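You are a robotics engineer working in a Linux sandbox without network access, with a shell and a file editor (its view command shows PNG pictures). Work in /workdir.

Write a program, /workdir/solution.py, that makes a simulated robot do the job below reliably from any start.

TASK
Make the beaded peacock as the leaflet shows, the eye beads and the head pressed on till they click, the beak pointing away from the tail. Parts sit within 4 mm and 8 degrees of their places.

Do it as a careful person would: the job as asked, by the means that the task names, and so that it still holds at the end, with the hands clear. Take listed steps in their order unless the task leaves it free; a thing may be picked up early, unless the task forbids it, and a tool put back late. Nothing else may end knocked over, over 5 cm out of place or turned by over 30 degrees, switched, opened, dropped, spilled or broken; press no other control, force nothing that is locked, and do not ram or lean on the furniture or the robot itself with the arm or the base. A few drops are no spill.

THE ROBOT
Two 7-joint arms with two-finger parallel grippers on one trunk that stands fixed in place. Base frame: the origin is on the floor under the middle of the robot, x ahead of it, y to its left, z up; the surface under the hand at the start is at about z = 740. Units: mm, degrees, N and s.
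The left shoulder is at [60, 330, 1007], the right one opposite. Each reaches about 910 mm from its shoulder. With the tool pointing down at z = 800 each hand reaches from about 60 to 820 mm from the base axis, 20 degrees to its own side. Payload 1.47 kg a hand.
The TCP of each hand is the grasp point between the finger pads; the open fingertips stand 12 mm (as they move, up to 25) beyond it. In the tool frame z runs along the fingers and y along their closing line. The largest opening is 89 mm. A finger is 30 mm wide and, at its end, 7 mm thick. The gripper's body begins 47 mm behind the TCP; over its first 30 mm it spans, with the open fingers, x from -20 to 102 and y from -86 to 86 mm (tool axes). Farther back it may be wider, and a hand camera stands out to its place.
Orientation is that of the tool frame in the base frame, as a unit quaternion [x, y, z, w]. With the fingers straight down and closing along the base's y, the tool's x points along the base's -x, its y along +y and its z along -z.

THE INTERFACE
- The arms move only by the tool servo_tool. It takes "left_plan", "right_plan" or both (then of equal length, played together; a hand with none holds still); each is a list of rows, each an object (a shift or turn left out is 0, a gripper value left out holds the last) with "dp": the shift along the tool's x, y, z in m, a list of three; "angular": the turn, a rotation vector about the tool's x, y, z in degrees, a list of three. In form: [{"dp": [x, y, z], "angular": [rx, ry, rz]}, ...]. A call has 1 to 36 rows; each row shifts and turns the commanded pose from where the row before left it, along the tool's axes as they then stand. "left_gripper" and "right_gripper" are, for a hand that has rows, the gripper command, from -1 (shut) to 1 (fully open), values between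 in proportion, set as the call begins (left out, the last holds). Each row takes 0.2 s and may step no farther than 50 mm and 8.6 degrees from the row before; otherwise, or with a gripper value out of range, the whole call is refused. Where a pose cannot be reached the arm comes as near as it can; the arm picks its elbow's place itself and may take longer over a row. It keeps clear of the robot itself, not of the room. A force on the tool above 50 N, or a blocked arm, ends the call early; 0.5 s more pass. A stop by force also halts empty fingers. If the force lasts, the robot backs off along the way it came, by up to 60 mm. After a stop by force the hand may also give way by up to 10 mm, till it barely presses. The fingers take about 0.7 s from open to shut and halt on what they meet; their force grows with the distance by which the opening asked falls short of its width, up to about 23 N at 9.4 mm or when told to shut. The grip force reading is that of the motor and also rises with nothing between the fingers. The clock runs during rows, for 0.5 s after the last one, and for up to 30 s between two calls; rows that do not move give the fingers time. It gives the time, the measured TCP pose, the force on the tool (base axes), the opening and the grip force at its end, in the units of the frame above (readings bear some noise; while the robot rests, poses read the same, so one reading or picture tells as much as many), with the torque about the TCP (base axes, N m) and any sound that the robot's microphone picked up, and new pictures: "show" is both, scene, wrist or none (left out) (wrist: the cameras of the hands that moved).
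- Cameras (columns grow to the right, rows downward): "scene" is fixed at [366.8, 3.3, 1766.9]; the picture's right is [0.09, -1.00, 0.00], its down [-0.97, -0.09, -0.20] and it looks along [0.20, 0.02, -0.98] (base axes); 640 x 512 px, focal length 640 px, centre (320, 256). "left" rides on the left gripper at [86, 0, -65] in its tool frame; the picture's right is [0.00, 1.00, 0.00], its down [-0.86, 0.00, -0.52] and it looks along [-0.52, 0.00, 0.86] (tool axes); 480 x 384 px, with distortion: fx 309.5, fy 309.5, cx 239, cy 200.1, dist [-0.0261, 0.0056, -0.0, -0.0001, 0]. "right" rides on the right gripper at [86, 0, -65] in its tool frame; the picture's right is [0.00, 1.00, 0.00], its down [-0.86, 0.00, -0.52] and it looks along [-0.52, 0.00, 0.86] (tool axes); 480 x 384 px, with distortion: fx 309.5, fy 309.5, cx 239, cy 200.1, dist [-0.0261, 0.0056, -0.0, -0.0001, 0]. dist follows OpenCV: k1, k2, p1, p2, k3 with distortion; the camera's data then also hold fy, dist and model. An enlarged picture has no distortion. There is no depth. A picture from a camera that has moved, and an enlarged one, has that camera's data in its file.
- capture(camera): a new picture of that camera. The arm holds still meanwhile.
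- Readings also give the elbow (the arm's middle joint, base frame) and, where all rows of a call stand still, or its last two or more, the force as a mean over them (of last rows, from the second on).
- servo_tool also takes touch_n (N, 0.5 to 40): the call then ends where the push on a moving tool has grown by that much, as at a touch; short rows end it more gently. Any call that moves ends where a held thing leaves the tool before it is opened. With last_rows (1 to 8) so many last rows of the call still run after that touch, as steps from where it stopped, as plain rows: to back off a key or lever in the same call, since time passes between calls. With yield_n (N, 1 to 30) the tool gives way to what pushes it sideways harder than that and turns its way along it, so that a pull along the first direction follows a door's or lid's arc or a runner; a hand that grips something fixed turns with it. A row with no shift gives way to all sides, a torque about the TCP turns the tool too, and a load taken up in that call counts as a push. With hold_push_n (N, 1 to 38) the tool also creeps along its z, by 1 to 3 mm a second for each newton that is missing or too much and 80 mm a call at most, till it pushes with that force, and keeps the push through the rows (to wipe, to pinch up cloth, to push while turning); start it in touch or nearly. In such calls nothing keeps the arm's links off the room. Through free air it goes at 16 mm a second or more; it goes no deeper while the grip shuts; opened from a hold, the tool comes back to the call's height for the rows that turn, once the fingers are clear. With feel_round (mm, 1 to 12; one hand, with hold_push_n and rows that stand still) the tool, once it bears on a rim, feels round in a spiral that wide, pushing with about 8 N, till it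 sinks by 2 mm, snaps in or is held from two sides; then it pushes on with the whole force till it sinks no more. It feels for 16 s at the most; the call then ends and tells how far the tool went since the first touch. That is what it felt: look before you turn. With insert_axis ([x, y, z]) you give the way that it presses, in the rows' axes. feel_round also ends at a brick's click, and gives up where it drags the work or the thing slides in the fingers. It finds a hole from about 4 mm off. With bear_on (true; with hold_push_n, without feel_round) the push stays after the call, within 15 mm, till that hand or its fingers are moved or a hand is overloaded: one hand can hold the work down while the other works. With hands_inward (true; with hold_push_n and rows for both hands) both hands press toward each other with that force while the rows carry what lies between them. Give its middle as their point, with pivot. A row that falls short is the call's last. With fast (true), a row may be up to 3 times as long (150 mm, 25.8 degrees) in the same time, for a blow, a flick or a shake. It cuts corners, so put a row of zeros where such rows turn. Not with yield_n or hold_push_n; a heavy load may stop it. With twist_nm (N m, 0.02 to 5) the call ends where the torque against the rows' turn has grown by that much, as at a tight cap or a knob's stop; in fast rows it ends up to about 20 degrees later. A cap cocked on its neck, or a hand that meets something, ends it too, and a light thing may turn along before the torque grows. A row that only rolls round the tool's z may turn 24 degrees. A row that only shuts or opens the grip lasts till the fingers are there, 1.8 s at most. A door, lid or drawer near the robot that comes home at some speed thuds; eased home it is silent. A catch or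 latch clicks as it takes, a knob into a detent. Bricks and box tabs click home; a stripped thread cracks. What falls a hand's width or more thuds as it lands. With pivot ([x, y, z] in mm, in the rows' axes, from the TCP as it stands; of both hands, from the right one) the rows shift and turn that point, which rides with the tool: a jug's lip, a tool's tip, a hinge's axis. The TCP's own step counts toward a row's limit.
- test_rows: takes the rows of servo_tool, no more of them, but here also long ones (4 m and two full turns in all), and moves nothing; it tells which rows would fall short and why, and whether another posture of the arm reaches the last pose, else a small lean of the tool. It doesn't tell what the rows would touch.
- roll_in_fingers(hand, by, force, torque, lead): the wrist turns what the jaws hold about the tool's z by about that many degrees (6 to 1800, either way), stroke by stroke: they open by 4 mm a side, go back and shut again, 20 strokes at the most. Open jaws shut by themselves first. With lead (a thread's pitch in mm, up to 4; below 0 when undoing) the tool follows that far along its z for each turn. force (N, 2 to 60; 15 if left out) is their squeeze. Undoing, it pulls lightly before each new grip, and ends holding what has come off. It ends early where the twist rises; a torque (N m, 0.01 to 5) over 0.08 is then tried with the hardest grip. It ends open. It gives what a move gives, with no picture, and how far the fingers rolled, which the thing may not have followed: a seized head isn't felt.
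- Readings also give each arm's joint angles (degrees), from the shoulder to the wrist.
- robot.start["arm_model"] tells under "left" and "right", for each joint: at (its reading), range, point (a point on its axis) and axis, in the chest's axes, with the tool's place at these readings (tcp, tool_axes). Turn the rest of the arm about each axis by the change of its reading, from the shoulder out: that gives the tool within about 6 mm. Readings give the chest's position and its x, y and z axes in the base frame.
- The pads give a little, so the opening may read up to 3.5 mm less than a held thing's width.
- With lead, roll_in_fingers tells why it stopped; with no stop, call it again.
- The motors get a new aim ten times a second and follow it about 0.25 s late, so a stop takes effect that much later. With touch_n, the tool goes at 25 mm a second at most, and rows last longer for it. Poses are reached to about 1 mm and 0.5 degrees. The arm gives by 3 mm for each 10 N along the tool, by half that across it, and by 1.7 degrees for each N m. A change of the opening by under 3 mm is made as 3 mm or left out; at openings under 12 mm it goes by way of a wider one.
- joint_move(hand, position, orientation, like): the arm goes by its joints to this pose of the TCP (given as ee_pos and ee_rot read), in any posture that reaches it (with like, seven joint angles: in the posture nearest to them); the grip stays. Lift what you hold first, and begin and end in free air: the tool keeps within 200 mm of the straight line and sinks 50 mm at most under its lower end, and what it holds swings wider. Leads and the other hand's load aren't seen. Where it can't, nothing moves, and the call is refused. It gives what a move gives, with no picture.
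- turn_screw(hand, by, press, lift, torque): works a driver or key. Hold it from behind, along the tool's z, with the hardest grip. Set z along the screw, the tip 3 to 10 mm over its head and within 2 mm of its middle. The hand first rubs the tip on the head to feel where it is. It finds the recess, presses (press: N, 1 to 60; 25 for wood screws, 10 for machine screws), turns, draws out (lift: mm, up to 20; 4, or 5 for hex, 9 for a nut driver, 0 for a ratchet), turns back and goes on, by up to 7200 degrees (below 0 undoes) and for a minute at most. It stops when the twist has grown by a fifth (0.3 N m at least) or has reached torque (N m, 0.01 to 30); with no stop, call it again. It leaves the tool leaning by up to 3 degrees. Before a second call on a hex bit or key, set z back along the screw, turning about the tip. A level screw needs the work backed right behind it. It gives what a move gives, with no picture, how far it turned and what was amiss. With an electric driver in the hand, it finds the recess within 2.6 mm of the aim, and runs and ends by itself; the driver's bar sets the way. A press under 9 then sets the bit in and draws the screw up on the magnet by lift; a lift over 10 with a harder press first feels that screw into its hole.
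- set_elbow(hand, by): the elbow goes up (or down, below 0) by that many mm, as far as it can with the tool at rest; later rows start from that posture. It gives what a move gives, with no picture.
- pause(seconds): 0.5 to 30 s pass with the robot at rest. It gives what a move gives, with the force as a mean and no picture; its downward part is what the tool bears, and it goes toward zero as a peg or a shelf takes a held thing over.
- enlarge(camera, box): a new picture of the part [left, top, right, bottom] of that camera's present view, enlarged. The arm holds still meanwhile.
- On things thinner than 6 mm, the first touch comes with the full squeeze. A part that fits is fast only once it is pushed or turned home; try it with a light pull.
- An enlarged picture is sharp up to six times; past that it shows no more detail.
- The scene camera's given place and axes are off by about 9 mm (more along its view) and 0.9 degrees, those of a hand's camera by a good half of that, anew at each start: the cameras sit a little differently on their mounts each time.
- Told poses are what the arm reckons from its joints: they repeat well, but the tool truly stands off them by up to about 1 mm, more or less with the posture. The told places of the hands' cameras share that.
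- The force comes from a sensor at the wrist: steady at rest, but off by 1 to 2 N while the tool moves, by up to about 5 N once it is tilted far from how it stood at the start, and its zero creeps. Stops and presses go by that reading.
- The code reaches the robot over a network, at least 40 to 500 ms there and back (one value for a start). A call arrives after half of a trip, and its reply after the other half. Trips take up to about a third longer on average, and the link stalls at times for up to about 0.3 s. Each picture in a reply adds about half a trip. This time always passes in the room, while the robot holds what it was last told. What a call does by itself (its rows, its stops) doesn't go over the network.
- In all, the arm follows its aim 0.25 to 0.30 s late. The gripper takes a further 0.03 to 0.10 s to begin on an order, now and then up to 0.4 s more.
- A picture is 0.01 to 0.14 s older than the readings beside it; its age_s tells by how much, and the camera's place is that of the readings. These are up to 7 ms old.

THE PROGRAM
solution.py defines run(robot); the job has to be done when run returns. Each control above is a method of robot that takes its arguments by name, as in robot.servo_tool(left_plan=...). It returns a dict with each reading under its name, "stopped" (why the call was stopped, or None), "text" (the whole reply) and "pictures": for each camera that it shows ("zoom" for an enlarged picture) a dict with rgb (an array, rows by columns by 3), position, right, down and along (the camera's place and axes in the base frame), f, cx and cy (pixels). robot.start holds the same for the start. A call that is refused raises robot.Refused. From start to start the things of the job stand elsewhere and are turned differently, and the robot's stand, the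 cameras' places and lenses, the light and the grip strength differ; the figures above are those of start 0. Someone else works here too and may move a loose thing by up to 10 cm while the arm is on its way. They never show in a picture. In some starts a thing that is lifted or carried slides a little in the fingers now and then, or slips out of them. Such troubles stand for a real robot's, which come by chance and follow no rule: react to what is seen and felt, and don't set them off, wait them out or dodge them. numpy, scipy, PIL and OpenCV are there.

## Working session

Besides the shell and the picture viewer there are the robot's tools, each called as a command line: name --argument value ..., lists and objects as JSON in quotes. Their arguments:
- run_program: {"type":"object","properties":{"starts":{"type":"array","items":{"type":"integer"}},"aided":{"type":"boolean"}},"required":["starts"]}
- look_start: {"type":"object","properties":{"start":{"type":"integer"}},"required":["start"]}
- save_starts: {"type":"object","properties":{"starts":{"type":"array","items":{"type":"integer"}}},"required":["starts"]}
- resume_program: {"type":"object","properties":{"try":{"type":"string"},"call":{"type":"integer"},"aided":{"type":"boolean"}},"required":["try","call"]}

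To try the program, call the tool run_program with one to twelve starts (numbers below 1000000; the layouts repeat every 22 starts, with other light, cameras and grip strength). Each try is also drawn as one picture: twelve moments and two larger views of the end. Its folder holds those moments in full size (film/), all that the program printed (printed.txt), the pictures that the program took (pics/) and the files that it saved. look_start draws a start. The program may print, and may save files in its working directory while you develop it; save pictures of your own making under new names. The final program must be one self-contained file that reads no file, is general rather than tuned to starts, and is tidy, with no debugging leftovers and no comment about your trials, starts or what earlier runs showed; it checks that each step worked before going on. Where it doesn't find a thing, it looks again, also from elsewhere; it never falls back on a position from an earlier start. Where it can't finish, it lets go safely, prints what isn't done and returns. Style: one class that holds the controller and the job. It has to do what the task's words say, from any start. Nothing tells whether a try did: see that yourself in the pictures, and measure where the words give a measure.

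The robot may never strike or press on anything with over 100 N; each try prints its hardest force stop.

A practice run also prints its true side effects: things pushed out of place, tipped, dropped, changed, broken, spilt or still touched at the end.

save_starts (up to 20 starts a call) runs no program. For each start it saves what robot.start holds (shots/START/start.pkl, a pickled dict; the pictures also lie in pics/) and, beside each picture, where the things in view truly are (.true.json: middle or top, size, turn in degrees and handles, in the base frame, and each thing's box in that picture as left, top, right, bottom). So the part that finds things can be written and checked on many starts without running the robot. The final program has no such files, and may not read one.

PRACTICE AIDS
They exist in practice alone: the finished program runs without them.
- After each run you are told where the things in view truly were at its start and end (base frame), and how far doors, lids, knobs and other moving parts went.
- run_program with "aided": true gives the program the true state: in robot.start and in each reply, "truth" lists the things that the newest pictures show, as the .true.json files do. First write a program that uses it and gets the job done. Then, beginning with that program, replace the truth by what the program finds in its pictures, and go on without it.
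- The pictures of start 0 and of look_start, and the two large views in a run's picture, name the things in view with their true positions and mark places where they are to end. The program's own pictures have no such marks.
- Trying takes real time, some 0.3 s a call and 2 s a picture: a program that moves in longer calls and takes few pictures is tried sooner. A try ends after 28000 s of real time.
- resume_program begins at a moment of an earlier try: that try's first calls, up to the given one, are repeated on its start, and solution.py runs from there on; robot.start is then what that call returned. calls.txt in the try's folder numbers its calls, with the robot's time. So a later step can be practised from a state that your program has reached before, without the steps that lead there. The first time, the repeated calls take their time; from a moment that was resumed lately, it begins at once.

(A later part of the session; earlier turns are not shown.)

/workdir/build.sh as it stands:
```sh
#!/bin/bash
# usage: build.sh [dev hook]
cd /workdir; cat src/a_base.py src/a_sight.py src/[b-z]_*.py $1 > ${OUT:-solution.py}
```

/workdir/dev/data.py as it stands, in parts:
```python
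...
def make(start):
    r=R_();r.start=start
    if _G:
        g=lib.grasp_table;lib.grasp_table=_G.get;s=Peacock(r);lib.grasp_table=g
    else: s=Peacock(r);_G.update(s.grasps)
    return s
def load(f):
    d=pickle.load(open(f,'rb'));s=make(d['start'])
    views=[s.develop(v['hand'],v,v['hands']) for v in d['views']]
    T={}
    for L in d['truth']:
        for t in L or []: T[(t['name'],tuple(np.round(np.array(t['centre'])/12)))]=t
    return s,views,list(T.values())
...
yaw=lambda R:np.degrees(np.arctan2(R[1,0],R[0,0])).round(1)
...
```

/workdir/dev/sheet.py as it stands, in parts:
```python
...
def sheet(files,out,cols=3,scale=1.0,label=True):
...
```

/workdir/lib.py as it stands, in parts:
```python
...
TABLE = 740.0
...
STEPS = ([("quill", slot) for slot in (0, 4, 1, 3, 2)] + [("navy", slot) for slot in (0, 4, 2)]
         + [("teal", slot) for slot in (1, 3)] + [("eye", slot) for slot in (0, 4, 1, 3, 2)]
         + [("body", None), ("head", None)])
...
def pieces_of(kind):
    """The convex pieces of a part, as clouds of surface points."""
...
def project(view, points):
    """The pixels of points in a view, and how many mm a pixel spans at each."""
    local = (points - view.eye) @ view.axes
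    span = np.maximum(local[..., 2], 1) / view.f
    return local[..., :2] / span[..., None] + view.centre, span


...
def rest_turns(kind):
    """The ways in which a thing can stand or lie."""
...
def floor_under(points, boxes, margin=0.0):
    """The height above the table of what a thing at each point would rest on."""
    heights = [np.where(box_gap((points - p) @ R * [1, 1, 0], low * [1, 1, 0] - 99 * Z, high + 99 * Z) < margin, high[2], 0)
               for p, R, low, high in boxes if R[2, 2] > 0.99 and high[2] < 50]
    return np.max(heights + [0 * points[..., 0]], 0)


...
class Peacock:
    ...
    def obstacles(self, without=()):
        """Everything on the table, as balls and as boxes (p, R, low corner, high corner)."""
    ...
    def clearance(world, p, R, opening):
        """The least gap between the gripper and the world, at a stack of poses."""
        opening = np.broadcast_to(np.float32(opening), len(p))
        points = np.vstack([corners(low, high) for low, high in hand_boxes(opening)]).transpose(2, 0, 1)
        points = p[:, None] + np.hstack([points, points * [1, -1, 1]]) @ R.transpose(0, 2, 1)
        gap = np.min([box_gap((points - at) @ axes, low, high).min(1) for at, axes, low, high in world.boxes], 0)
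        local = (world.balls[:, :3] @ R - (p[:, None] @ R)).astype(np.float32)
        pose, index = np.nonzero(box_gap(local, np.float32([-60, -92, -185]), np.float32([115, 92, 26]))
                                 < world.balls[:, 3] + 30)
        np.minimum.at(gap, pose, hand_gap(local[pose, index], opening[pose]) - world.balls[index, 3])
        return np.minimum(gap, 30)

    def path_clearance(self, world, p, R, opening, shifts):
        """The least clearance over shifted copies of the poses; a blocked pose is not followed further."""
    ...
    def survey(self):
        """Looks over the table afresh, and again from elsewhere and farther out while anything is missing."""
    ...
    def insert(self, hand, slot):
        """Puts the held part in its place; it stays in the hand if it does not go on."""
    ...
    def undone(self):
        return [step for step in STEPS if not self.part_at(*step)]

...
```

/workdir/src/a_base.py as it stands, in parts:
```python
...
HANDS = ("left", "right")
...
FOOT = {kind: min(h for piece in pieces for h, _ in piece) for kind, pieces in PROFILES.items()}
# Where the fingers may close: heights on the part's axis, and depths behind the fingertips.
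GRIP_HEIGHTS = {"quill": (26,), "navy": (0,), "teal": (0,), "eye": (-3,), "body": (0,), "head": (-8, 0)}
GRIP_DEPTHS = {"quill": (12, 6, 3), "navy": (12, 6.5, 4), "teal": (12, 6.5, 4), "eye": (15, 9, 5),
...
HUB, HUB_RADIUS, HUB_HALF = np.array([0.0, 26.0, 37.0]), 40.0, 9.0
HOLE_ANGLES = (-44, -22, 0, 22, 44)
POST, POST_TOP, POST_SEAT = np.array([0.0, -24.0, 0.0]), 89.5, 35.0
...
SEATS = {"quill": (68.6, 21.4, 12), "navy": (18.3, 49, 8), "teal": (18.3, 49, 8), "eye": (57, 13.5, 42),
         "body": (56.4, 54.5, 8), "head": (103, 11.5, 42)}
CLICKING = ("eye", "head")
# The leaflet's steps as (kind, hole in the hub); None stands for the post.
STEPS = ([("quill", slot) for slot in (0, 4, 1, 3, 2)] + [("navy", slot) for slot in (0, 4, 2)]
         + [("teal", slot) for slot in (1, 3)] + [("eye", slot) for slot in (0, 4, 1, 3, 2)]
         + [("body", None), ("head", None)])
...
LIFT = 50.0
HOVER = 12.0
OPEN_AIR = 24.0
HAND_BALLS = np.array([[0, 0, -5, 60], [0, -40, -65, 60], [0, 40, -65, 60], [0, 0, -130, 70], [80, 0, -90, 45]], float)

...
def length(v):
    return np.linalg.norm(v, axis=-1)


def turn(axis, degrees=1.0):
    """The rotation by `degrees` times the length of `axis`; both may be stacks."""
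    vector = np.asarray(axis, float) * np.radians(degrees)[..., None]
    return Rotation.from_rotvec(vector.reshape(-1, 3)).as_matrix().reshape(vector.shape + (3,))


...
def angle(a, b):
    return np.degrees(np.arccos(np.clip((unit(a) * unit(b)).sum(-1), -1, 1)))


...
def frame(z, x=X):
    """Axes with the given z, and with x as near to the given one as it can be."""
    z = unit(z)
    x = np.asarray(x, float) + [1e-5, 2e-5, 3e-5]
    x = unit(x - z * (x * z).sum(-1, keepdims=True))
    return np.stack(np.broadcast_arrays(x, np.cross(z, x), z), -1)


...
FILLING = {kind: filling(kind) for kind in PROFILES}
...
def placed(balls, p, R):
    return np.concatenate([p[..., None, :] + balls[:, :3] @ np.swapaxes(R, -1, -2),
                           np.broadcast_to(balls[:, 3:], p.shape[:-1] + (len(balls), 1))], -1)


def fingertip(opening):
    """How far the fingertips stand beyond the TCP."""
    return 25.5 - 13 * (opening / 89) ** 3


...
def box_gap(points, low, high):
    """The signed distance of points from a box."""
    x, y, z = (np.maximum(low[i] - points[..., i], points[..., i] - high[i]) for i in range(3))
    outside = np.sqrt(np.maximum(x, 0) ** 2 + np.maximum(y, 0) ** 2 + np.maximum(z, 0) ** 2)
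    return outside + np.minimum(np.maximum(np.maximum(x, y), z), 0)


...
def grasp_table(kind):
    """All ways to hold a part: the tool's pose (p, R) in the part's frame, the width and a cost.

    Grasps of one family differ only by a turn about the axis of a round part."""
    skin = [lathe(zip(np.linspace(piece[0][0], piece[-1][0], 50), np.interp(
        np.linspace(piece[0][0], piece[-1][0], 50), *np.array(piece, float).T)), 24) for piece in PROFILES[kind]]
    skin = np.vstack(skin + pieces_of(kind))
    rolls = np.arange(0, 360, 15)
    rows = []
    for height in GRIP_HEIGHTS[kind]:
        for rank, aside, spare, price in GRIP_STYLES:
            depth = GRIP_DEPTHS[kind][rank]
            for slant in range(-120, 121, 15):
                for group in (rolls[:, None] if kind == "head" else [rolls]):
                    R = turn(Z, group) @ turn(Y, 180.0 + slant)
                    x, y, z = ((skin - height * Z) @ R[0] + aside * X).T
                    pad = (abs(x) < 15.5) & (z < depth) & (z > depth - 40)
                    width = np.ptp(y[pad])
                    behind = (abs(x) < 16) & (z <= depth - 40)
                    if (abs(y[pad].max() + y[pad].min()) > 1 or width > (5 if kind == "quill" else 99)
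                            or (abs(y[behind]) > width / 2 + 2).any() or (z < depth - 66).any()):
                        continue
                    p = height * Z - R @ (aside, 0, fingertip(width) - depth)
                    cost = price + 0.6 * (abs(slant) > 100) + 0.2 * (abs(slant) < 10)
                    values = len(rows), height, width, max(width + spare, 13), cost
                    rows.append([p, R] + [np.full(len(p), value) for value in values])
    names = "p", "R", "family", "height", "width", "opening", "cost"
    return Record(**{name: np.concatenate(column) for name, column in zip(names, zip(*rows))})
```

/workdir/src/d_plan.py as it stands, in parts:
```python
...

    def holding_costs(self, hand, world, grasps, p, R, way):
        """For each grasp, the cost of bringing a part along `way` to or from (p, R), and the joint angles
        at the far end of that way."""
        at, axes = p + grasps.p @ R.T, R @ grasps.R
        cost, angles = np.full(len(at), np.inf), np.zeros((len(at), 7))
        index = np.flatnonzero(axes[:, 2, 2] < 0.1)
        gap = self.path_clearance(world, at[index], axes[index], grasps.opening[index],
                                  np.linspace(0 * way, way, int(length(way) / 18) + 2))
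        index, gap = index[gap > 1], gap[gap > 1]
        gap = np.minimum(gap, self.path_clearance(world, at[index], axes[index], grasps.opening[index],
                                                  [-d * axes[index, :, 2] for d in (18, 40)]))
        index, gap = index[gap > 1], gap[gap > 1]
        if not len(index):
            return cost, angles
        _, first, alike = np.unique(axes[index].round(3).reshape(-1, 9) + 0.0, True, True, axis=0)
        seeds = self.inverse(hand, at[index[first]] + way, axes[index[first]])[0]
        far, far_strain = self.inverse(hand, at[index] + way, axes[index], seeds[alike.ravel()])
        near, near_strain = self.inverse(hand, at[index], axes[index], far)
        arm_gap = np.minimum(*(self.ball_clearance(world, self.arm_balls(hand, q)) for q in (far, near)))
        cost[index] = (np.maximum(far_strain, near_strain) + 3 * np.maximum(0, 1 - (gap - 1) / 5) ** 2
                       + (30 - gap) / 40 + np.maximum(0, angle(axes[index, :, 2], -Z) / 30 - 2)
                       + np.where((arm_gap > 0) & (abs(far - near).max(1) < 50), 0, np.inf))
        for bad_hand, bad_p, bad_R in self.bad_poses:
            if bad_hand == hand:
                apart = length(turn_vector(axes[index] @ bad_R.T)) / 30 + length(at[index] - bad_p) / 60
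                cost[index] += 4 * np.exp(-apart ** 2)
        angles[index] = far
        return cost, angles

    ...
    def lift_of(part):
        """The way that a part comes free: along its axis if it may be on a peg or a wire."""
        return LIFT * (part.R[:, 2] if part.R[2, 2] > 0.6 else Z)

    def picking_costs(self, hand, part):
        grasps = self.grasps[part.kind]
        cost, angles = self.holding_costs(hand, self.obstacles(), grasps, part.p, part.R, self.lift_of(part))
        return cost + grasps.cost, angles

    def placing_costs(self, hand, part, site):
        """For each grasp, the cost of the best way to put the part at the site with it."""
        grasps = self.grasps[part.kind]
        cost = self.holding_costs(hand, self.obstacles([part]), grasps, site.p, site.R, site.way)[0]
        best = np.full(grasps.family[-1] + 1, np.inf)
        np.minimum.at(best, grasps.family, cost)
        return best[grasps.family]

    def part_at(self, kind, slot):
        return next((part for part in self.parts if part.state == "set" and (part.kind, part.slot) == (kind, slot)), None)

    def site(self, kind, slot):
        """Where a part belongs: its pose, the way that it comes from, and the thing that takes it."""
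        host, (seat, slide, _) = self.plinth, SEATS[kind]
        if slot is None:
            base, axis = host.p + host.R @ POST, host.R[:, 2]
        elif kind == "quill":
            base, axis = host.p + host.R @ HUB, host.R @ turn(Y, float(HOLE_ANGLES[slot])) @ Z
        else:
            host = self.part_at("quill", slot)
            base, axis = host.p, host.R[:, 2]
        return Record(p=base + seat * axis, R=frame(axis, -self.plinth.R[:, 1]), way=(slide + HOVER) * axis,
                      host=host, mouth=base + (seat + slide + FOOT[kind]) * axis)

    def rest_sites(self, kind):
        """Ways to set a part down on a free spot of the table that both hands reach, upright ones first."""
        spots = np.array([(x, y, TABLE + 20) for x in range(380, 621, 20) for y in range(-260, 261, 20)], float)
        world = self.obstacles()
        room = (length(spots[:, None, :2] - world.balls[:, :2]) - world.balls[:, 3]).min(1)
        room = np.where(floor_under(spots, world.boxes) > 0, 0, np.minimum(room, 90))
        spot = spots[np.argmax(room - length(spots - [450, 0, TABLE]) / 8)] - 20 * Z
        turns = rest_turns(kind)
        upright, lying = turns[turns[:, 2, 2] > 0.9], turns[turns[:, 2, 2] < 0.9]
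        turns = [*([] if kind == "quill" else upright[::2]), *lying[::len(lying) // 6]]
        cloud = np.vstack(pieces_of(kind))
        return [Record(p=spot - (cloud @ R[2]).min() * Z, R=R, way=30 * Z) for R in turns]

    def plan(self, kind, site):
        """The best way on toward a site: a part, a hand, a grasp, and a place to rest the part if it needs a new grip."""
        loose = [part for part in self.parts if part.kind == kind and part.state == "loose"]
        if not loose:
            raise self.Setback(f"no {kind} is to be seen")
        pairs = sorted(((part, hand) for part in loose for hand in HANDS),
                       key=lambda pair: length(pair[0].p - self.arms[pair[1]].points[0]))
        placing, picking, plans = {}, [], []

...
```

```bash
cd /workdir && cat dev/offline.py dev/data.py dev/collect.py dev/fake.py dev/sheet.py; ls runs
```

```text
sys=__import__('sys');sys.path.insert(0,'/workdir/dev')
from data import *
for f in sys.argv[1:]:
    s,views,strips,T=calibrated(f);s.find_furniture(strips);s.find_parts(strips);t0=time.time();out=[]
    for kind,slot in STEPS:
        site=s.site(kind,slot)
        try:
            p=s.plan(kind,site);o='%s%s%.1f'%(kind[0],p.hand[0].upper(),p.cost);part=p.part
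            if p.rest:
                part.p,part.R,part.rests=p.rest.p,p.rest.R,1;p=s.plan(kind,site);o+='>%s%s%.1f'%('u' if part.R[2,2]>.9 else 'l',p.hand[0].upper(),p.cost);part=p.part
        except s.Setback as e:
            part=[x for x in s.parts if x.kind==kind and x.state=='loose'][0]
            o='%s!!%s(pick %s place %s)'%(kind[0],part.p.round(),[s.picking_costs(h,part)[0].min().round(1).item() for h in HANDS],[s.placing_costs(h,part,site).min().round(1).item() for h in HANDS])
        part.p,part.R,part.state,part.slot=site.p,site.R,'set',slot;out.append(o)
    print(f,'%.0fs'%(time.time()-t0),' '.join(out),flush=True)
import sys,pickle,glob,time;sys.path[:0]=['/workdir','/workdir/dev']
from lib import *
import lib
from sheet import sheet
np.set_printoptions(precision=1,suppress=True,linewidth=200)
cv2.setNumThreads(1)
KIND={'navy':'navy','teal':'teal','eye bead board':None,'quill board':None,'eye bead':'eye','body':'body','head':'head','quill':'quill','plinth':'plinth'}
def kind_of(n): return next((v for k,v in KIND.items() if k in n),None)
class R_:
    class Refused(Exception): pass
_G={}
def make(start):
    r=R_();r.start=start
    if _G:
        g=lib.grasp_table;lib.grasp_table=_G.get;s=Peacock(r);lib.grasp_table=g
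    else: s=Peacock(r);_G.update(s.grasps)
    return s
def load(f):
    d=pickle.load(open(f,'rb'));s=make(d['start'])
    views=[s.develop(v['hand'],v,v['hands']) for v in d['views']]
    T={}
    for L in d['truth']:
        for t in L or []: T[(t['name'],tuple(np.round(np.array(t['centre'])/12)))]=t
    return s,views,list(T.values())
def draw(s,v,things,k=1,box=None):
    im=np.clip(v.image*130,0,255).astype(np.uint8)[...,::-1];im=cv2.resize(im,None,fx=k,fy=k,interpolation=cv2.INTER_CUBIC)
    w=s.obstacles(things);w.balls=np.vstack([w.balls[w.balls[:,3]>1]]+[placed(FILLING[t.kind],t.p,t.R) for t in things if t.kind in FILLING]);w.boxes=[b for b in w.boxes if b[3][2]<50]+v.blocks
    for t in things:
        P,ways,off,noise,st=s.edges_of(v,t,w,1.2)
        for a,o,n,q in zip(project(v,P)[0],off,noise,st):
            cv2.circle(im,tuple(np.round(((a+.5)*k-.5)*16).astype(int)),10,(0,255,0) if q>0 and abs(o)<2.5*n else (0,255,255) if q>0 else (0,0,255),-1,cv2.LINE_AA,4)
    if box is not None:
        c=((project(v,box[0])[0]+.5)*k).astype(int);im=cv2.getRectSubPix(im,(box[1],box[1]),(float(c[0]),float(c[1])))
    return im
yaw=lambda R:np.degrees(np.arctan2(R[1,0],R[0,0])).round(1)
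def calibrated(f):
    s,views,T=load(f'/workdir/runs/017_start{f}/survey.pkl');strips=views[:4]+views[7:11]
    s.plinth=s.find_plinth(strips);s.expect(s.plinth,(10,10,.3),(.1,.1,8));s.fit(views,[s.plinth],(14,10,6,3,2,1.5,1),True)
    return s,views,strips,T

import pickle,time
def run(robot):
    s=Peacock(robot);views=[];truth=[]
    def look(h,box=(0,0,480,384)):
        r=robot.enlarge(camera=h,box=list(box));z=r['pictures']['zoom'];truth.append(r.get('truth'))
        views.append(dict(hand=h,rgb=z['rgb'],f=z['f'],cx=z['cx'],cy=z['cy'],hands={k:(*s.pose(k),s.opening(k)) for k in HANDS},q={k:s.joints(k) for k in HANDS}))
    s.boards=[Record(p=np.array([620,0,740.]),R=np.eye(3),blocks=[(np.array([-170,-480,0]),np.array([170,500,110]))],pegs=np.zeros((0,4)))]
    for h in HANDS: s.go_home(h)
    for h,side in zip(HANDS,(1,-1)):
        for k in (3,2,1,0):
            target=np.array([600,30+side*(70+130*k),740.]);eye=target+[-20+60*(-1)**k,0,310]
            R=frame(target-eye,-side*X)@CAMERA_AXES.T;p=eye-R@CAMERA_PLACE;q,st=s.inverse(h,p[None],R[None])
            ok=s.travel(h,p,R,q[0]);ok or print('fail',h,eye,st);look(h)
        T=np.array([t for L in truth+[robot.start['truth']] for t in L or [] if 'plinth' in t['name']][0]['centre'])-15*Z
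        for az in (180,60,-60):
            way=turn(Z,float(az*side))@turn(Y,38.)@Z
            ok=s.bring_camera(h,T,(270,320),lambda e:angle(e-T,way)/10+length(e-T)/200,slopes=(50,65));ok or print('fail cal',h,az);look(h,(70,56,410,328))
        s.go_home(h)
    pickle.dump(dict(views=views,truth=truth+[robot.start['truth']],start={k:v for k,v in robot.start.items() if k!='pictures'}),open('survey.pkl','wb'))
import pickle,numpy as np
from scipy.spatial.transform import Rotation
class Fake:
    class Refused(Exception): pass
    def __init__(s,i):
        s.start=pickle.load(open(f'/workdir/shots/{i}/start.pkl','rb'));s.now=dict(s.start);s.c=None
    def put(s,h,p,R,q):
        s.now=dict(s.now);s.now.update({h+'_ee_pos':list(p),h+'_ee_rot':list(Rotation.from_matrix(R).as_quat()),h+'_joint angles':list(q),'t':s.now['t']+1})
    def joint_move(s,hand,position,orientation,like):
        s.put(hand,position,Rotation.from_quat(orientation).as_matrix(),like);return s.now
    def servo_tool(s,**k):
        for h in('left','right'):
            if h+'_plan' in k:
                p,R=np.array(s.now[h+'_ee_pos']),Rotation.from_quat(s.now[h+'_ee_rot']).as_matrix();q=np.array(s.now[h+'_joint angles'])
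                for r in k[h+'_plan']:
                    p=p+R@np.array(r.get('dp',[0,0,0]))*1000;R=R@Rotation.from_rotvec(np.radians(r.get('angular',[0,0,0]))).as_matrix()
                    q=s.c.inverse(h,p[None],R[None],q)[0][0]
                s.put(h,p,R,q)
                if h+'_gripper' in k: s.now[h+'_opening']=max(44.5*(k[h+'_gripper']+1),18 if k[h+'_gripper']==-1 else 0)
        return s.now
    def enlarge(s,**k): return {'pictures':{'zoom':{'rgb':np.zeros((4,4,3),np.uint8)}}}
    def capture(s,**k): return {'truth':[]}
import sys,cv2,numpy as np
def sheet(files,out,cols=3,scale=1.0,label=True):
    ims=[]
    for f in files:
        im=cv2.imread(f) if isinstance(f,str) else f
        if scale!=1: im=cv2.resize(im,None,fx=scale,fy=scale,interpolation=cv2.INTER_AREA if scale<1 else cv2.INTER_CUBIC)
        if label and isinstance(f,str): cv2.putText(im,f.split('/')[-1][:-4],(3,14),0,0.45,(0,255,255),1)
        ims.append(im)
    H=max(i.shape[0] for i in ims);W=max(i.shape[1] for i in ims)
    ims=[cv2.copyMakeBorder(i,0,H-i.shape[0],0,W-i.shape[1],cv2.BORDER_CONSTANT) for i in ims]
    while len(ims)%cols: ims.append(ims[0]*0)
    cv2.imwrite(out,np.vstack([np.hstack(ims[i:i+cols]) for i in range(0,len(ims),cols)]))
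if __name__=='__main__':
    sheet(sys.argv[4:],sys.argv[1],int(sys.argv[2]),float(sys.argv[3]))
003_start6
004_start4
005_start4
006_start4
007_start4
008_start4
009_start4
010_start4
011_start4
012_start4
013_start4
014_start4
015_start4
016_start13
016_start4
017_start0
017_start11
017_start13
017_start16
017_start19
017_start2
017_start20
017_start21
017_start3
017_start6
017_start7
017_start8
```

View /workdir/start0/pics/000_scene.png

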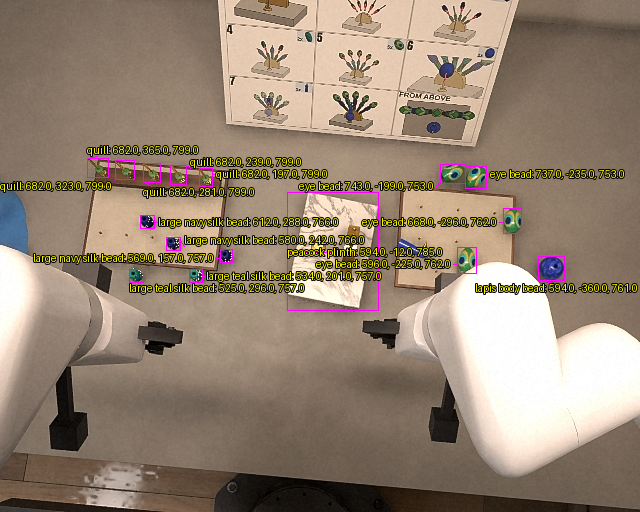

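```bash
cd /workdir && OUT=lib.py ./build.sh && cat > dev/lay.py <<'EOF'
import sys;sys.path.insert(0,'/workdir/dev')
from data import *
L=pickle.load(open('/workdir/dev/layouts.pkl','rb'))
def layout(k):
    d=L[k];s=make(d['start']);rec=lambda x:Record(**x)
    s.parts=[rec(p) for p in d['parts']];s.boards=[rec(b) for b in d['boards']];s.plinth=rec(d['plinth']);s.leaflet=rec(d['leaflet'])
    return s
def done_until(s,kind):
    for k,slot in STEPS:
        if k==kind: return
        site=s.site(k,slot);part=[x for x in s.parts if x.kind==k and x.state=='loose'][0]
        part.p,part.R,part.state,part.slot=site.p,site.R,'set',slot
if __name__=='__main__':
    for k in L:
        s=layout(k);h=[p for p in s.parts if p.kind=='head'][0]
        print(k,'plinth',s.plinth.p[:2],yaw(s.plinth.R),'head',h.p,'axis',h.R[:,2].round(2).tolist(),'beak',h.R[:,0].round(2).tolist())
EOF
OMP_NUM_THREADS=1 python3 dev/lay.py
```

```text
0 plinth [593.5 -12.2] 173.9 head [ 605.9 -140.5  758. ] axis [-0.35, -0.94, 0.0] beak [0.82, -0.31, 0.49]
2 plinth [550.9 -45.7] -141.6 head [ 469.3 -193.   748.6] axis [0.33, -0.94, 0.03] beak [0.81, 0.3, 0.5]
3 plinth [603.8  23. ] -21.3 head [ 730.4 -282.4  749.2] axis [0.2, 0.98, 0.05] beak [-0.95, 0.19, 0.25]
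6 plinth [629.2 -71.4] 3.0 head [ 518.1 -198.7  749.1] axis [0.93, -0.37, 0.08] beak [0.31, 0.86, 0.4]
7 plinth [610.6  -7.1] 170.1 head [ 562.5 -209.   757.9] axis [-0.69, 0.73, -0.01] beak [-0.63, -0.59, 0.51]
8 plinth [689.3   0.2] 168.7 head [ 624.7 -266.8  757.9] axis [0.7, 0.71, -0.01] beak [-0.62, 0.61, 0.5]
11 plinth [572.6  50.6] 119.4 head [ 690.4 -276.7  748.7] axis [-0.49, -0.87, 0.05] beak [0.83, -0.45, 0.33]
13 plinth [580.5  35. ] 47.3 head [ 539.3 -208.3  757.8] axis [0.93, 0.38, 0.01] beak [-0.33, 0.78, 0.53]
16 plinth [ 581.6 -101.2] -0.3 head [ 648.  -317.5  757.5] axis [-0.12, 0.99, 0.01] beak [-0.84, -0.11, 0.53]
19 plinth [520.9  23.5] 119.2 head [ 581.9 -268.9  757.2] axis [0.08, -1.0, 0.02] beak [0.87, 0.08, 0.49]
20 plinth [610.   43.4] 55.5 head [ 734.9 -217.   749.1] axis [0.06, -1.0, 0.01] beak [0.89, 0.06, 0.46]
21 plinth [636.6 140.7] -21.6 head [571.4 -70.5 748.6] axis [0.82, 0.57, 0.08] beak [-0.54, 0.72, 0.43]
```

```bash
cd /workdir && cat > /tmp/h1.py <<'EOF'
import sys;sys.path.insert(0,'/workdir/dev')
from lay import *
ims=[]
for k in L:
    s0,views,T=load(f'/workdir/runs/017_start{k}/survey.pkl');s=layout(k);h=[p for p in s.parts if p.kind=='head'][0]
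    v=min(views[:4]+views[7:11],key=lambda v:length(project(v,h.p)[0]-v.centre+[0,40]))
    im=np.clip(v.image*130,0,255).astype(np.uint8)[...,::-1];c,sp=project(v,h.p)
    n=int(150/sp);im=cv2.resize(cv2.getRectSubPix(np.ascontiguousarray(im),(n,n),(float(c[0]),float(c[1]))),(330,330),interpolation=cv2.INTER_CUBIC)
    cv2.putText(im,str(k),(4,16),0,.6,(0,0,255),2);ims.append(im)
sheet(ims,'/workdir/v/heads.png',4)
EOF
OMP_NUM_THREADS=1 python3 /tmp/h1.py
```

```text
(no output)
```

View /workdir/v/heads.png

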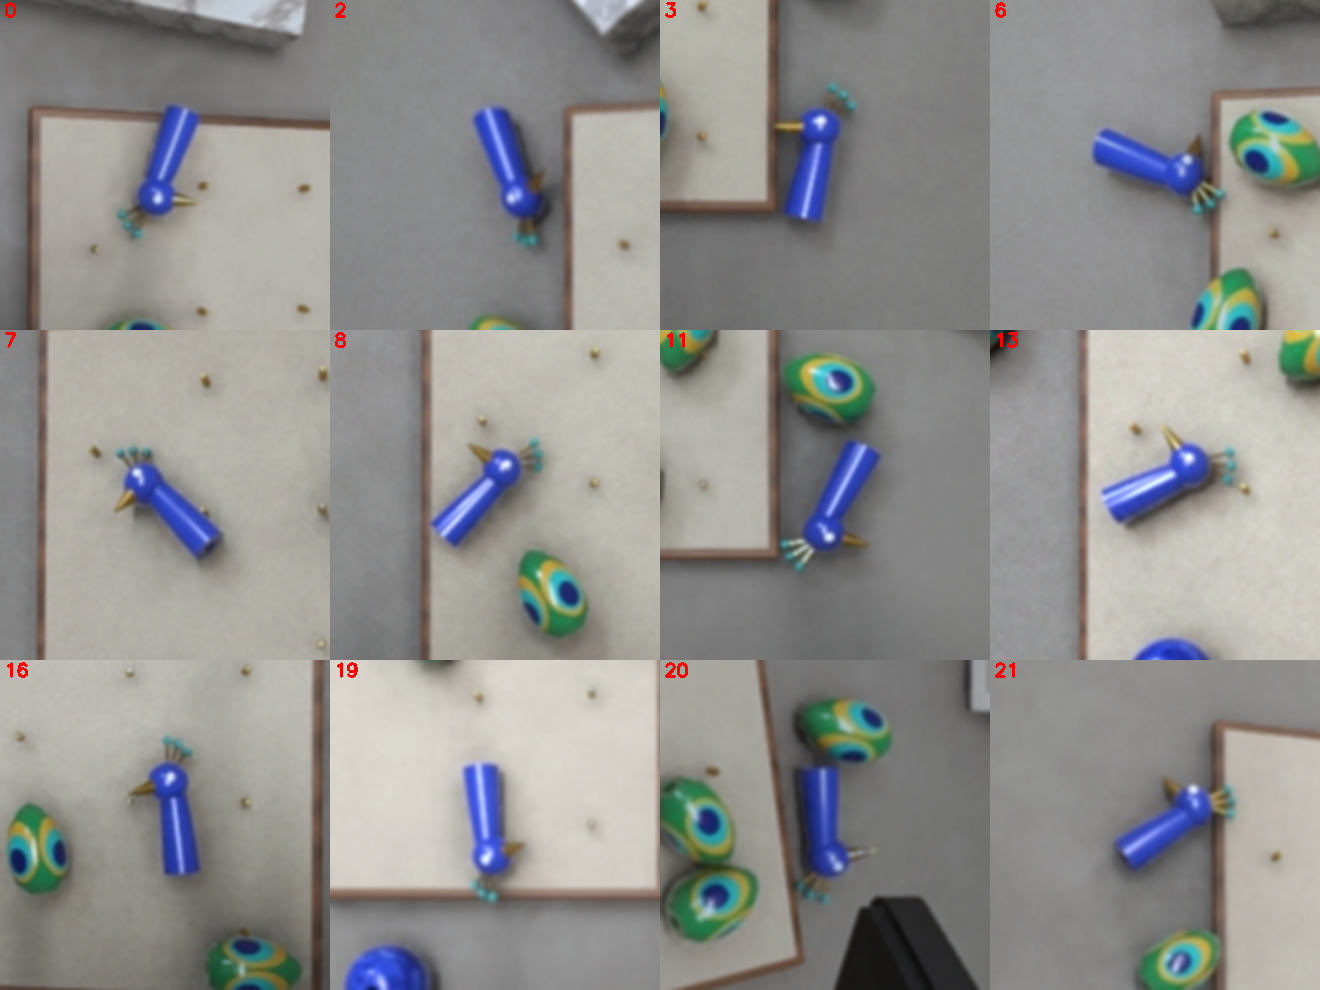

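```bash
cd /workdir && cat > /tmp/h2.py <<'EOF'
import sys;sys.path.insert(0,'/workdir/dev')
from lay import *
def desc(g,c):
    out={}
    for i in np.flatnonzero(np.isfinite(c)):
        z=-g.R[i][:,2];sl=int(round(angle(z,Z)));az=int(round(np.degrees(np.arctan2(z[1],z[0])))) if sl else 0
        out[(sl,az)]=min(out.get((sl,az),99),round(float(c[i]),1))
    return dict(sorted(out.items()))
for k in (6,11,13,16,21,2):
    s=layout(k);done_until(s,'head');h=[p for p in s.parts if p.kind=='head'][0];g=s.grasps['head'];site=s.site('head',None)
    print('==',k,len(g.p))
    for hand in HANDS:
        print(hand,'pick',desc(g,s.picking_costs(hand,h)[0]))
        d=desc(g,s.placing_costs(hand,h,site));print(hand,'place',{sl:[a for (b,a) in d if b==sl] for sl in sorted({b for b,a in d})})
    r=s.rest_sites('head')[0];d=desc(g,s.placing_costs('right',h,r));print('rest',r.p,{sl:[a for (b,a) in d if b==sl] for sl in sorted({b for b,a in d})})
EOF
OMP_NUM_THREADS=1 python3 /tmp/h2.py
```

```text
Traceback (most recent call last):
  File "/tmp/h2.py", line 10, in <module>
    s=layout(k);done_until(s,'head');h=[p for p in s.parts if p.kind=='head'][0];g=s.grasps['head'];site=s.site('head',None)
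  File "/workdir/dev/lay.py", line 5, in layout
    d=L[k];s=make(d['start']);rec=lambda x:Record(**x)
      ~^^^
KeyError: 6
```

```bash
cd /workdir && sed -i 's/d=L\[k\];/d=L[k] if k in L else L[str(k)];/' dev/lay.py && OMP_NUM_THREADS=1 python3 /tmp/h2.py
```

```text
== 6 4028
left pick {(90, 60): 5.6}
left place {45: [-60], 60: [-60], 75: [-60], 90: [-60]}
right pick {(75, 60): 5.6, (75, 75): 6.0, (90, 60): 5.6}
right place {0: [0], 15: [-15, 0, 15], 30: [-15, 0, 15], 45: [-60, -15, 0, 15], 60: [-60, -45, -30, -15, 0, 15, 30], 75: [-60, -45, -30, -15, 0, 15], 90: [-45, -30, -15, 0, 15]}
rest [440.   0. 765.] {0: [0], 15: [-180, -165, -120, -105, -60, -15, 0, 15, 60, 105, 120, 165, 180], 30: [-180, -165, -120, 15, 120, 165, 180], 45: [-180, -165, -150, -135, -120, 120, 135, 150, 165, 180], 60: [-165, -150, -135, -120, -105, -90, -75, 90, 105, 120, 135, 150, 165, 180], 75: [120, 165, 180]}
== 11 4028
left pick {}
left place {0: [0], 15: [-15, 0, 15], 30: [-15, 0, 15], 45: [15, 60], 60: [15, 30, 45, 60], 75: [30, 45, 60], 90: [30, 45, 60]}
right pick {(60, 75): 6.2, (75, 75): 5.2, (90, 75): 4.7}
right place {0: [0]}
rest [440. -20. 765.] {0: [0], 15: [-180, -165, -120, -105, -60, -15, 0, 15, 60, 105, 120, 165, 180], 30: [-180, -165, -120, 120, 165, 180], 45: [-180, -165, -150, -135, -120, 120, 135, 150, 165, 180], 60: [-165, -150, -135, -120, -105, -90, -75, 90, 105, 120, 135, 150, 165, 180], 75: [120, 165, 180]}
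== 13 4028
left pick {}
left place {0: [0], 15: [-15, 0, 15], 45: [-60]}
right pick {(60, 60): 5.8, (75, 60): 4.9, (90, 60): 3.1}
right place {0: [0], 15: [-15, 0, 15], 30: [-15, 0], 45: [-60, -15, 0], 60: [-60, -45, -30, -15], 75: [-60, -45, -30, -15], 90: [-60, -45, -30, -15]}
rest [400. -40. 765.] {0: [0], 15: [-180, -165, -120, -105, -60, -15, 0, 15, 60, 105, 120, 165, 180], 30: [-180, -165, -120, 120, 165, 180], 45: [-180, -165, -150, -135, -120, 120, 135, 150, 165, 180], 60: [-165, -120, -105, -90, -75, 75, 90, 105, 120, 135, 150, 165, 180], 75: [120, 165]}
== 16 4028
left pick {}
left place {0: [0], 45: [-60], 60: [-60], 75: [-60], 90: [-60]}
right pick {(60, 60): 5.9, (75, 60): 5.0, (90, 60): 3.4}
right place {0: [0], 15: [-15, 0, 15], 30: [-15, 0, 15], 45: [-60, -15, 0, 15, 60], 60: [-60, -45, -30, -15, 0, 15, 30, 45], 75: [-60, -45, -30, -15, 0, 15, 30], 90: [-30, -15, 0, 15, 30]}
rest [420.  20. 765.] {0: [0], 15: [-180, -165, -120, -105, -60, -15, 0, 15, 60, 105, 120, 165, 180], 30: [-180, -165, -120, -15, 0, 15, 120, 165, 180], 45: [-180, -165, -150, -135, -120, 0, 15, 120, 135, 150, 165, 180], 60: [-165, -150, -135, -120, -105, -90, 90, 105, 120, 135, 150, 165, 180], 75: [120, 165, 180]}
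== 21 4028
left pick {(75, 60): 5.6, (90, 60): 5.6}
left place {0: [0], 15: [-15, 0, 15], 30: [-15, 0, 15], 45: [-60, -15, 0, 15], 60: [-60, -45, -30, -15, 0, 15], 75: [-60, -45, -30, -15, 0], 90: [-60, -45, -30, -15, 0]}
right pick {(75, 60): 5.6, (90, 60): 5.6}
right place {15: [-15, 0, 15], 30: [-15, 0, 15], 45: [-60, -15, 0, 15], 60: [-60, -45, -30, -15, 0, 15, 30, 45], 75: [-60, -45, -30, -15, 0, 15, 30, 45], 90: [-60, -15, 0, 15, 30]}
rest [440.   0. 765.] {0: [0], 15: [-180, -165, -120, -105, -60, -15, 0, 15, 60, 105, 120, 165, 180], 30: [-180, -165, -120, -15, 0, 15, 120, 165, 180], 45: [-180, -165, -150, -135, -120, -15, 0, 15, 120, 135, 150, 165, 180], 60: [-165, -150, -135, -120, -105, -90, -75, -15, 0, 90, 105, 120, 135, 150, 165, 180], 75: [120, 165, 180]}
== 2 4028
left pick {(75, 60): 5.2}
left place {0: [0], 15: [-15, 0, 15], 30: [-15, 0, 15], 45: [-60, -15, 0, 15, 60], 60: [-60, -45, -30, -15, 0, 15, 30, 45, 60], 75: [-60, -45, -30, -15, 0, 15, 30, 45, 60], 90: [-60, -45, -30, -15, 45, 60]}
right pick {(60, 60): 5.4, (75, 60): 4.4}
right place {0: [0], 15: [-15, 0, 15], 30: [-15, 0, 15], 45: [-15, 0, 15, 60], 60: [-30, -15, 0, 15, 30, 45, 60], 75: [-15, 0, 15, 30, 45, 60], 90: [-15, 0, 15, 30, 45]}
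rest [420.  40. 765.] {0: [0], 15: [-180, -165, -120, -105, -60, -15, 0, 15, 60, 105, 120, 165, 180], 30: [-180, -165, -120, -15, 0, 15, 120, 165, 180], 45: [-180, -165, -150, -135, -120, 0, 15, 120, 135, 150, 165, 180], 60: [-165, -150, -135, -120, -105, 105, 120, 135, 150, 165, 180], 75: [120, 165, 180]}
```

```bash
cd /workdir && python3 - <<'EOF'
import re
def sub(f,a,b,n=1):
    s=open(f).read();assert s.count(a)>=1,(f,a);open(f,'w').write(s.replace(a,b) if n==0 else s.replace(a,b,n))
A='src/a_base.py'
sub(A,'GRIP_HEIGHTS = {"quill": (26,),','GRIP_HEIGHTS = {"quill": (26, -12),')
sub(A,'"head": (-8, 0)}','"head": (-8, 0, -15)}')
sub(A,'width > (5 if kind == "quill" else 99)','(kind == "quill" and height > 0 and width > 5)')
sub(A,'cost = price + 0.6 * (abs(slant) > 100) + 0.2 * (abs(slant) < 10)','cost = price + 0.6 * (abs(slant) > 100) + 0.2 * (abs(slant) < 10) + 1.5 * (height < -10)')
sub(A,'CLICKING = ("eye", "head")\n','CLICKING = ("eye", "head")\n# How far above its seat the head is let go when it is only perched on the post for a new grip.\nPERCH = 6.0\n')
C='src/c_arm.py'
sub(C,'''        local = (world.balls[:, :3] @ R - (p[:, None] @ R)).astype(np.float32)
''','''        balls = np.float32(world.balls[box_gap(world.balls[:, :3], p.min(0), p.max(0)) < 240 + world.balls[:, 3]])
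        local = balls[:, :3] @ np.float32(R) - np.float32(p[:, None] @ R)
''')
sub(C,"< world.balls[:, 3] + 30)","< balls[:, 3] + 30)")
sub(C,"opening[pose]) - world.balls[index, 3])","opening[pose]) - balls[index, 3])")
D='src/d_plan.py'
s=open(D).read()
i=s.index('    def site(self');j=s.index('    def rest_sites')
s=s[:i]+'''    def site(self, kind, slot, spin=0.0):
        """Where a part belongs: its pose, the way that it comes from, and the thing that takes it.

        With a spin, it is where the head perches on the post, turned by so much and not pressed home."""
        host, (seat, slide, limit) = self.plinth, SEATS[kind]
        if slot is None:
            base, axis = host.p + host.R @ POST, host.R[:, 2]
        elif kind == "quill":
            base, axis = host.p + host.R @ HUB, host.R @ turn(Y, float(HOLE_ANGLES[slot])) @ Z
        else:
            host = self.part_at("quill", slot)
            base, axis = host.p, host.R[:, 2]
        if spin:
            seat, slide, limit = seat + PERCH, slide - PERCH, 3
        return Record(p=base + seat * axis, R=frame(axis, -self.plinth.R[:, 1]) @ turn(Z, spin), spin=spin,
                      way=(slide + HOVER) * axis, mouth=base + (seat + slide + FOOT[kind]) * axis, host=host,
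                      slide=slide, limit=limit, clicks=kind in CLICKING and not spin)

'''+s[j:]
s=s.replace("return [Record(p=spot - (cloud @ R[2]).min() * Z, R=R, way=30 * Z) for R in turns]","return [Record(p=spot - (cloud @ R[2]).min() * Z, R=R, way=30 * Z, spin=0.0) for R in turns]")
i=s.index('    def plan(self')
s=s[:i]+'''    def plan(self, kind, slot):
        """The best way on toward a step: a part, a hand, a grasp, and a place to rest the part if it needs
        a new grip. Gives None if there is no way."""
        site, loose = self.site(kind, slot), [part for part in self.parts if (part.kind, part.state) == (kind, "loose")]
        pairs = sorted(((part, hand) for part in loose for hand in HANDS),
                       key=lambda pair: length(pair[0].p - self.arms[pair[1]].points[0]))
        placing, picking, best = {}, [], Record(cost=np.inf)

        def better(cost, part, hand, angles, rest=None):
            i = np.argmin(cost)
            plan = Record(cost=cost[i], part=part, hand=hand, grasp=i, q=angles[i], rest=rest)
            return plan if plan.cost < best.cost else best

        for part, hand in pairs:
            if hand not in placing:
                placing[hand] = self.placing_costs(hand, part, site)
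            cost, angles = self.picking_costs(hand, part)
            best = better(cost + placing[hand], part, hand, angles)
            if best.cost < 2.5:
                return best
            if np.isfinite(cost.min()) and part.rests < 3:
                picking.append((cost, angles, part, hand))
        for cost, angles, part, hand in sorted(picking, key=lambda option: option[0].min())[:2]:
            perches = [self.site(kind, slot, spin) for spin in (-45., 45., -90., 90., -135., 135., 180.) if kind == "head"]
            for rest in perches + self.rest_sites(kind):
                if best.cost < cost.min() + 8:
                    break
                first = cost + self.placing_costs(hand, part, rest) + 3
                if first.min() < best.cost - 1:
                    best = better(first + self.regrip_cost(part, rest, placing), part, hand, angles, rest)
        return best if np.isfinite(best.cost) else None

    def regrip_cost(self, part, rest, placing):
        """The cost of taking a part on from a resting place, given each hand's placing costs."""
        pose = part.p, part.R
        part.p, part.R = rest.p, rest.R
        cost = min((self.picking_costs(hand, part)[0] + placing[hand]).min() for hand in HANDS)
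        part.p, part.R = pose
        return cost

    def plan_combing(self, part):
        """A way to draw a hemmed-in part into the open between the open fingers, which stay above what hems
        it in. Gives None if there is no way."""
        radius, others = FILLING[part.kind][:, 3].max(), self.obstacles([part])
        opening, balls = 2 * radius + 8, placed(FILLING[part.kind], part.p, part.R)
        spots = np.array([along * part.R[:, 2] + (share * radius + fingertip(opening)) * Z
                          for along in (-14, -7, 0, 7) for share in (0.2, 0.4, 0.6)])
        plans = []
        for R in turn(Z, np.arange(0, 360, 15.0)) @ frame(-Z):
            combs = Record(p=spots, R=np.tile(R, (len(spots), 1, 1)), opening=np.full(len(spots), opening))
            for draw in (COMB * R[:, 1], -COMB * R[:, 1]):
                path = np.linspace(0 * draw, draw, 6)
                room = (length((balls[:, :3] + path[:, None])[..., None, :] - others.balls[:, :3])
                        - balls[:, 3:] - others.balls[:, 3]).min((1, 2))
                if room[1:].min() < min(room[0], 2) - 0.5:
                    continue
                gap = self.path_clearance(others, part.p + spots, combs.R, combs.opening, path)
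                for hand in HANDS if gap.max() > 1 else ():
                    cost, angles = self.holding_costs(hand, self.obstacles(), combs, part.p, np.eye(3), LIFT * Z)
                    cost += np.where(gap > 1, (spots[:, 2] - spots[0, 2] - min(room[-1], 20)) / 3, np.inf)
                    i = np.argmin(cost)
                    plans.append(Record(cost=cost[i], part=part, hand=hand, p=part.p + spots[i], R=R, q=angles[i],
                                        opening=opening, draw=draw))
        return min((plan for plan in plans if np.isfinite(plan.cost)), key=lambda plan: plan.cost, default=None)
'''
open(D,'w').write(s)
sub(A,'HOVER = 12.0\n','HOVER = 12.0\nCOMB = 28.0\n')
EOF
cat > dev/offline.py <<'EOF'
import sys;sys.path.insert(0,'/workdir/dev')
from lay import *
first=sys.argv[1]
for f in sys.argv[2:]:
    s=layout(f);t0=time.time();out=[];done_until(s,first)
    for x in s.parts: x.rests=0
    for kind,slot in s.undone():
        site=s.site(kind,slot);o=kind[0]
        for _ in range(5):
            p=s.plan(kind,slot)
            if p is None:
                part=[x for x in s.parts if x.kind==kind and x.state=='loose'][0];c=s.plan_combing(part)
                if c is None: o+='!!NONE';break
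                o+='[comb %s %.1f %s]'%(c.hand[0],c.cost,c.draw[:2].round());part.p=part.p+c.draw*(1-4/COMB);continue
            o+='%s%.1f'%(p.hand[0].upper(),p.cost);part=p.part
            if not p.rest: break
            part.p,part.R,part.rests=p.rest.p,p.rest.R,part.rests+1;o+='>%s'%('p%d'%p.rest.spin if p.rest.spin else 'u' if part.R[2,2]>.9 else 'l')
        part.p,part.R,part.state,part.slot=site.p,site.R,'set',slot;out.append(o)
    print(f,'%.0fs'%(time.time()-t0),' '.join(out),flush=True)
EOF
OUT=lib.py ./build.sh; export OMP_NUM_THREADS=1; (python3 dev/offline.py eye 0 2 3 6 7 8 > /tmp/o1 2>&1 &  python3 dev/offline.py eye 11 13 16 19 20 21 > /tmp/o2 2>&1; wait); cat /tmp/o1 /tmp/o2
```

```text
0 22s eR2.1 eR1.8 eR2.6 eR7.2 eR4.1 bR1.8 hR5.2
2 22s eR1.8 eR2.1 eR2.6 eL3.5 eR7.3 bR1.7 hR9.2
3 37s eR2.7 eR2.6 eR3.3 eR3.0 eR3.9 bR1.7 h[comb r -4.7 [27. -7.]]R9.1>p-45L1.3
6 34s eR2.3 eR2.0 eR3.4 eR3.5 eR13.2>lL3.1 bR1.6 hR11.2>p-45R1.4
7 31s eR2.2 eR2.0 eR2.6 eL3.7 eR8.0 bR1.9 h[comb r -4.4 [-20. -20.]]R4.2
8 29s eR2.1 eR2.3 eR3.0 eR5.9 eR8.4 bR6.1>uL1.6 hR4.7
11 135s eR2.1 eR2.1 eR2.8 eR3.3 eL7.0 bL1.6 h[comb r -6.0 [ 24. -14.]][comb r -6.0 [ 24. -14.]][comb r -6.0 [-24.  14.]][comb r -6.0 [ 24. -14.]][comb r -6.0 [-24.  14.]]
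13 178s eR2.4 eR2.1 eR3.3 eR3.2 eR4.3 bR1.6 h[comb r 0.1 [  0. -28.]][comb r -5.8 [  7. -27.]][comb r -2.7 [ 14. -24.]][comb r -5.8 [-7. 27.]][comb r -3.4 [ 14. -24.]]
16 27s eR2.5 eR2.1 eR3.3 eR3.8 eR6.8 bR1.6 hR10.2>p-45R1.4
19 48s eR2.0 eR2.8 eR3.0 eL4.1 eL5.0 bR1.9 hR12.7>lL4.5
20 86s eR2.2 eR2.5 eR5.8 eR3.4 e[comb r -4.4 [ 7. 27.]]R4.0 bR1.8 h[comb r -4.8 [28.  0.]]R18.9>p-135R8.0
21 46s eR2.3 eR3.4 eR5.5 eR11.1>lR2.4 eR13.8>lL3.5 bR1.6 hR11.3>p-45L1.4
```

```bash
cd /workdir && python3 - <<'EOF'
D='src/d_plan.py'
s=open(D).read()
s=s.replace('''    def holding_costs(self, hand, world, grasps, p, R, way):''','''    def holding_costs(self, hand, world, grasps, p, R, way, among=True):''')
s=s.replace("index = np.flatnonzero(axes[:, 2, 2] < 0.1)","index = np.flatnonzero((axes[:, 2, 2] < 0.1) & among)")
s=s.replace('''    def picking_costs(self, hand, part):
        grasps = self.grasps[part.kind]
        cost, angles = self.holding_costs(hand, self.obstacles(), grasps, part.p, part.R, self.lift_of(part))
''','''    def picking_costs(self, hand, part, among=True):
        grasps = self.grasps[part.kind]
        cost, angles = self.holding_costs(hand, self.obstacles(), grasps, part.p, part.R, self.lift_of(part), among)
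''')
i=s.index('    def rest_sites');j=s.index('    def plan_combing')
s=s[:i]+'''    def rest_sites(self, part):
        """Ways to set a part down on a free spot of the table that both hands reach, upright ones first."""
        spots = np.array([(x, y, TABLE + 20) for x in range(380, 621, 20) for y in range(-260, 261, 20)], float)
        world = self.obstacles([part])
        room = (length(spots[:, None, :2] - world.balls[:, :2]) - world.balls[:, 3]).min(1)
        room = np.where(floor_under(spots, world.boxes) > 0, 0, np.minimum(room, 90))
        spot = spots[np.argmax(room - length(spots - [450, 0, TABLE]) / 8)] - 20 * Z
        lying = part.R if abs(part.R[2, 2]) < 0.3 else rest_turns(part.kind)[-1]
        turns = [*turn(Z, np.arange(0, {"quill": 0, "head": 360}.get(part.kind, 1), 90.0)),
                 *turn(Z, np.arange(0, 360, 45.0)) @ lying]
        cloud = np.vstack(pieces_of(part.kind))
        return [Record(p=spot - (cloud @ R[2]).min() * Z, R=R, way=30 * Z, spin=0.0) for R in turns]

    def plan(self, kind, slot):
        """The best way on toward a step: a part, a hand, a grasp, and a place to rest the part if it needs
        a new grip. Gives None if there is no way."""
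        site, loose = self.site(kind, slot), [part for part in self.parts if (part.kind, part.state) == (kind, "loose")]
        pairs = sorted(((part, hand) for part in loose for hand in HANDS),
                       key=lambda pair: length(pair[0].p - self.arms[pair[1]].points[0]))
        placing, picks, plans = {}, [], [Record(cost=np.inf)]

        def offer(pick, onward, rest=None):
            i = np.argmin(pick.costs + onward)
            plans.append(Record(cost=pick.costs[i] + onward[i], part=pick.part, hand=pick.hand, grasp=i,
                                q=pick.angles[i], rest=rest))
            plans.sort(key=lambda plan: plan.cost)

        for part, hand in pairs:
            if hand not in placing:
                placing[hand] = self.placing_costs(hand, part, site)
            costs, angles = self.picking_costs(hand, part)
            picks.append(Record(part=part, hand=hand, costs=costs, angles=angles))
            offer(picks[-1], placing[hand])
            if plans[0].cost < 2.5:
                break
        easiest = min(picks, key=lambda pick: pick.costs.min() + (np.inf if pick.part.rests > 4 else 0))
        if plans[0].cost > easiest.costs.min() + 6 and easiest.part.rests <= 4:
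            rests = self.rest_sites(easiest.part)
            if kind == "head":
                rests += [self.site(kind, slot, spin) for spin in np.r_[-150:-20:15, 30:190:15].astype(float)]
            for rest, onward in zip(rests, self.regrip_costs(easiest.part, rests, placing)):
                for pick in picks:
                    if pick.part is easiest.part:
                        offer(pick, onward[HANDS.index(pick.hand)], rest)
        return plans[0] if np.isfinite(plans[0].cost) else None

    def regrip_costs(self, part, rests, placing):
        """By rest, hand and grasp: the cost of resting a part there and of bringing it on to its place,
        with further rests if need be. `placing` holds each hand's costs of going there at once."""
        pose, putting, taking = (part.p, part.R), [], []
        for rest in rests:
            part.p, part.R = rest.p, rest.R
            putting.append([self.placing_costs(hand, part, rest) for hand in HANDS])
            taking.append([self.picking_costs(hand, part, np.isfinite(cost))[0] for hand, cost in zip(HANDS, putting[-1])])
        part.p, part.R = pose
        onward = direct = np.array([placing[hand] for hand in HANDS])
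        for _ in range(3):
            costs = np.array(putting) + 3 + (np.array(taking) + onward).min((1, 2), keepdims=True)
            onward = np.minimum(direct, costs.min(0))
        return costs

'''+s[j:]
open(D,'w').write(s)
EOF
OUT=lib.py ./build.sh; export OMP_NUM_THREADS=1; (python3 dev/offline.py body 0 2 3 6 7 8 > /tmp/o1 2>&1 &  python3 dev/offline.py body 11 13 16 19 20 21 > /tmp/o2 2>&1; wait); cat /tmp/o1 /tmp/o2
```

```text
Still running in the background as job /tmp/bash_jobs.1000/66b7ecec84af (pid 4218).
```

```bash
cd /workdir; cat /tmp/o1 /tmp/o2; ps aux | grep offline | head
```

```text
0 7s bR1.8 hR5.2
2 6s bR1.7 hR9.2
3 112s bR1.7 h[comb r -4.7 [27. -7.]]R8.9>p-30L1.2
6 101s bR1.6 hR11.2>p-45R1.4
7 11s bR1.9 h[comb r -4.4 [-20. -20.]]R4.2
8 20s bR6.1>uL1.6 hR4.7
11 114s bL1.6 hR17.1>lL8.0
13 192s bR1.6 hR15.3>p-120L7.0>uR1.2
16 116s bR1.6 hR10.2>p-45R1.4
19 110s bR1.9 hR12.7>lL4.6
20 190s bR1.8 hR22.5>p-120L10.5>uR1.4
21 111s bR1.6 hR11.1>p-30L1.2
agent     4345  0.0  0.0   4320  2668 ?        S    16:00   0:00 grep offline
```

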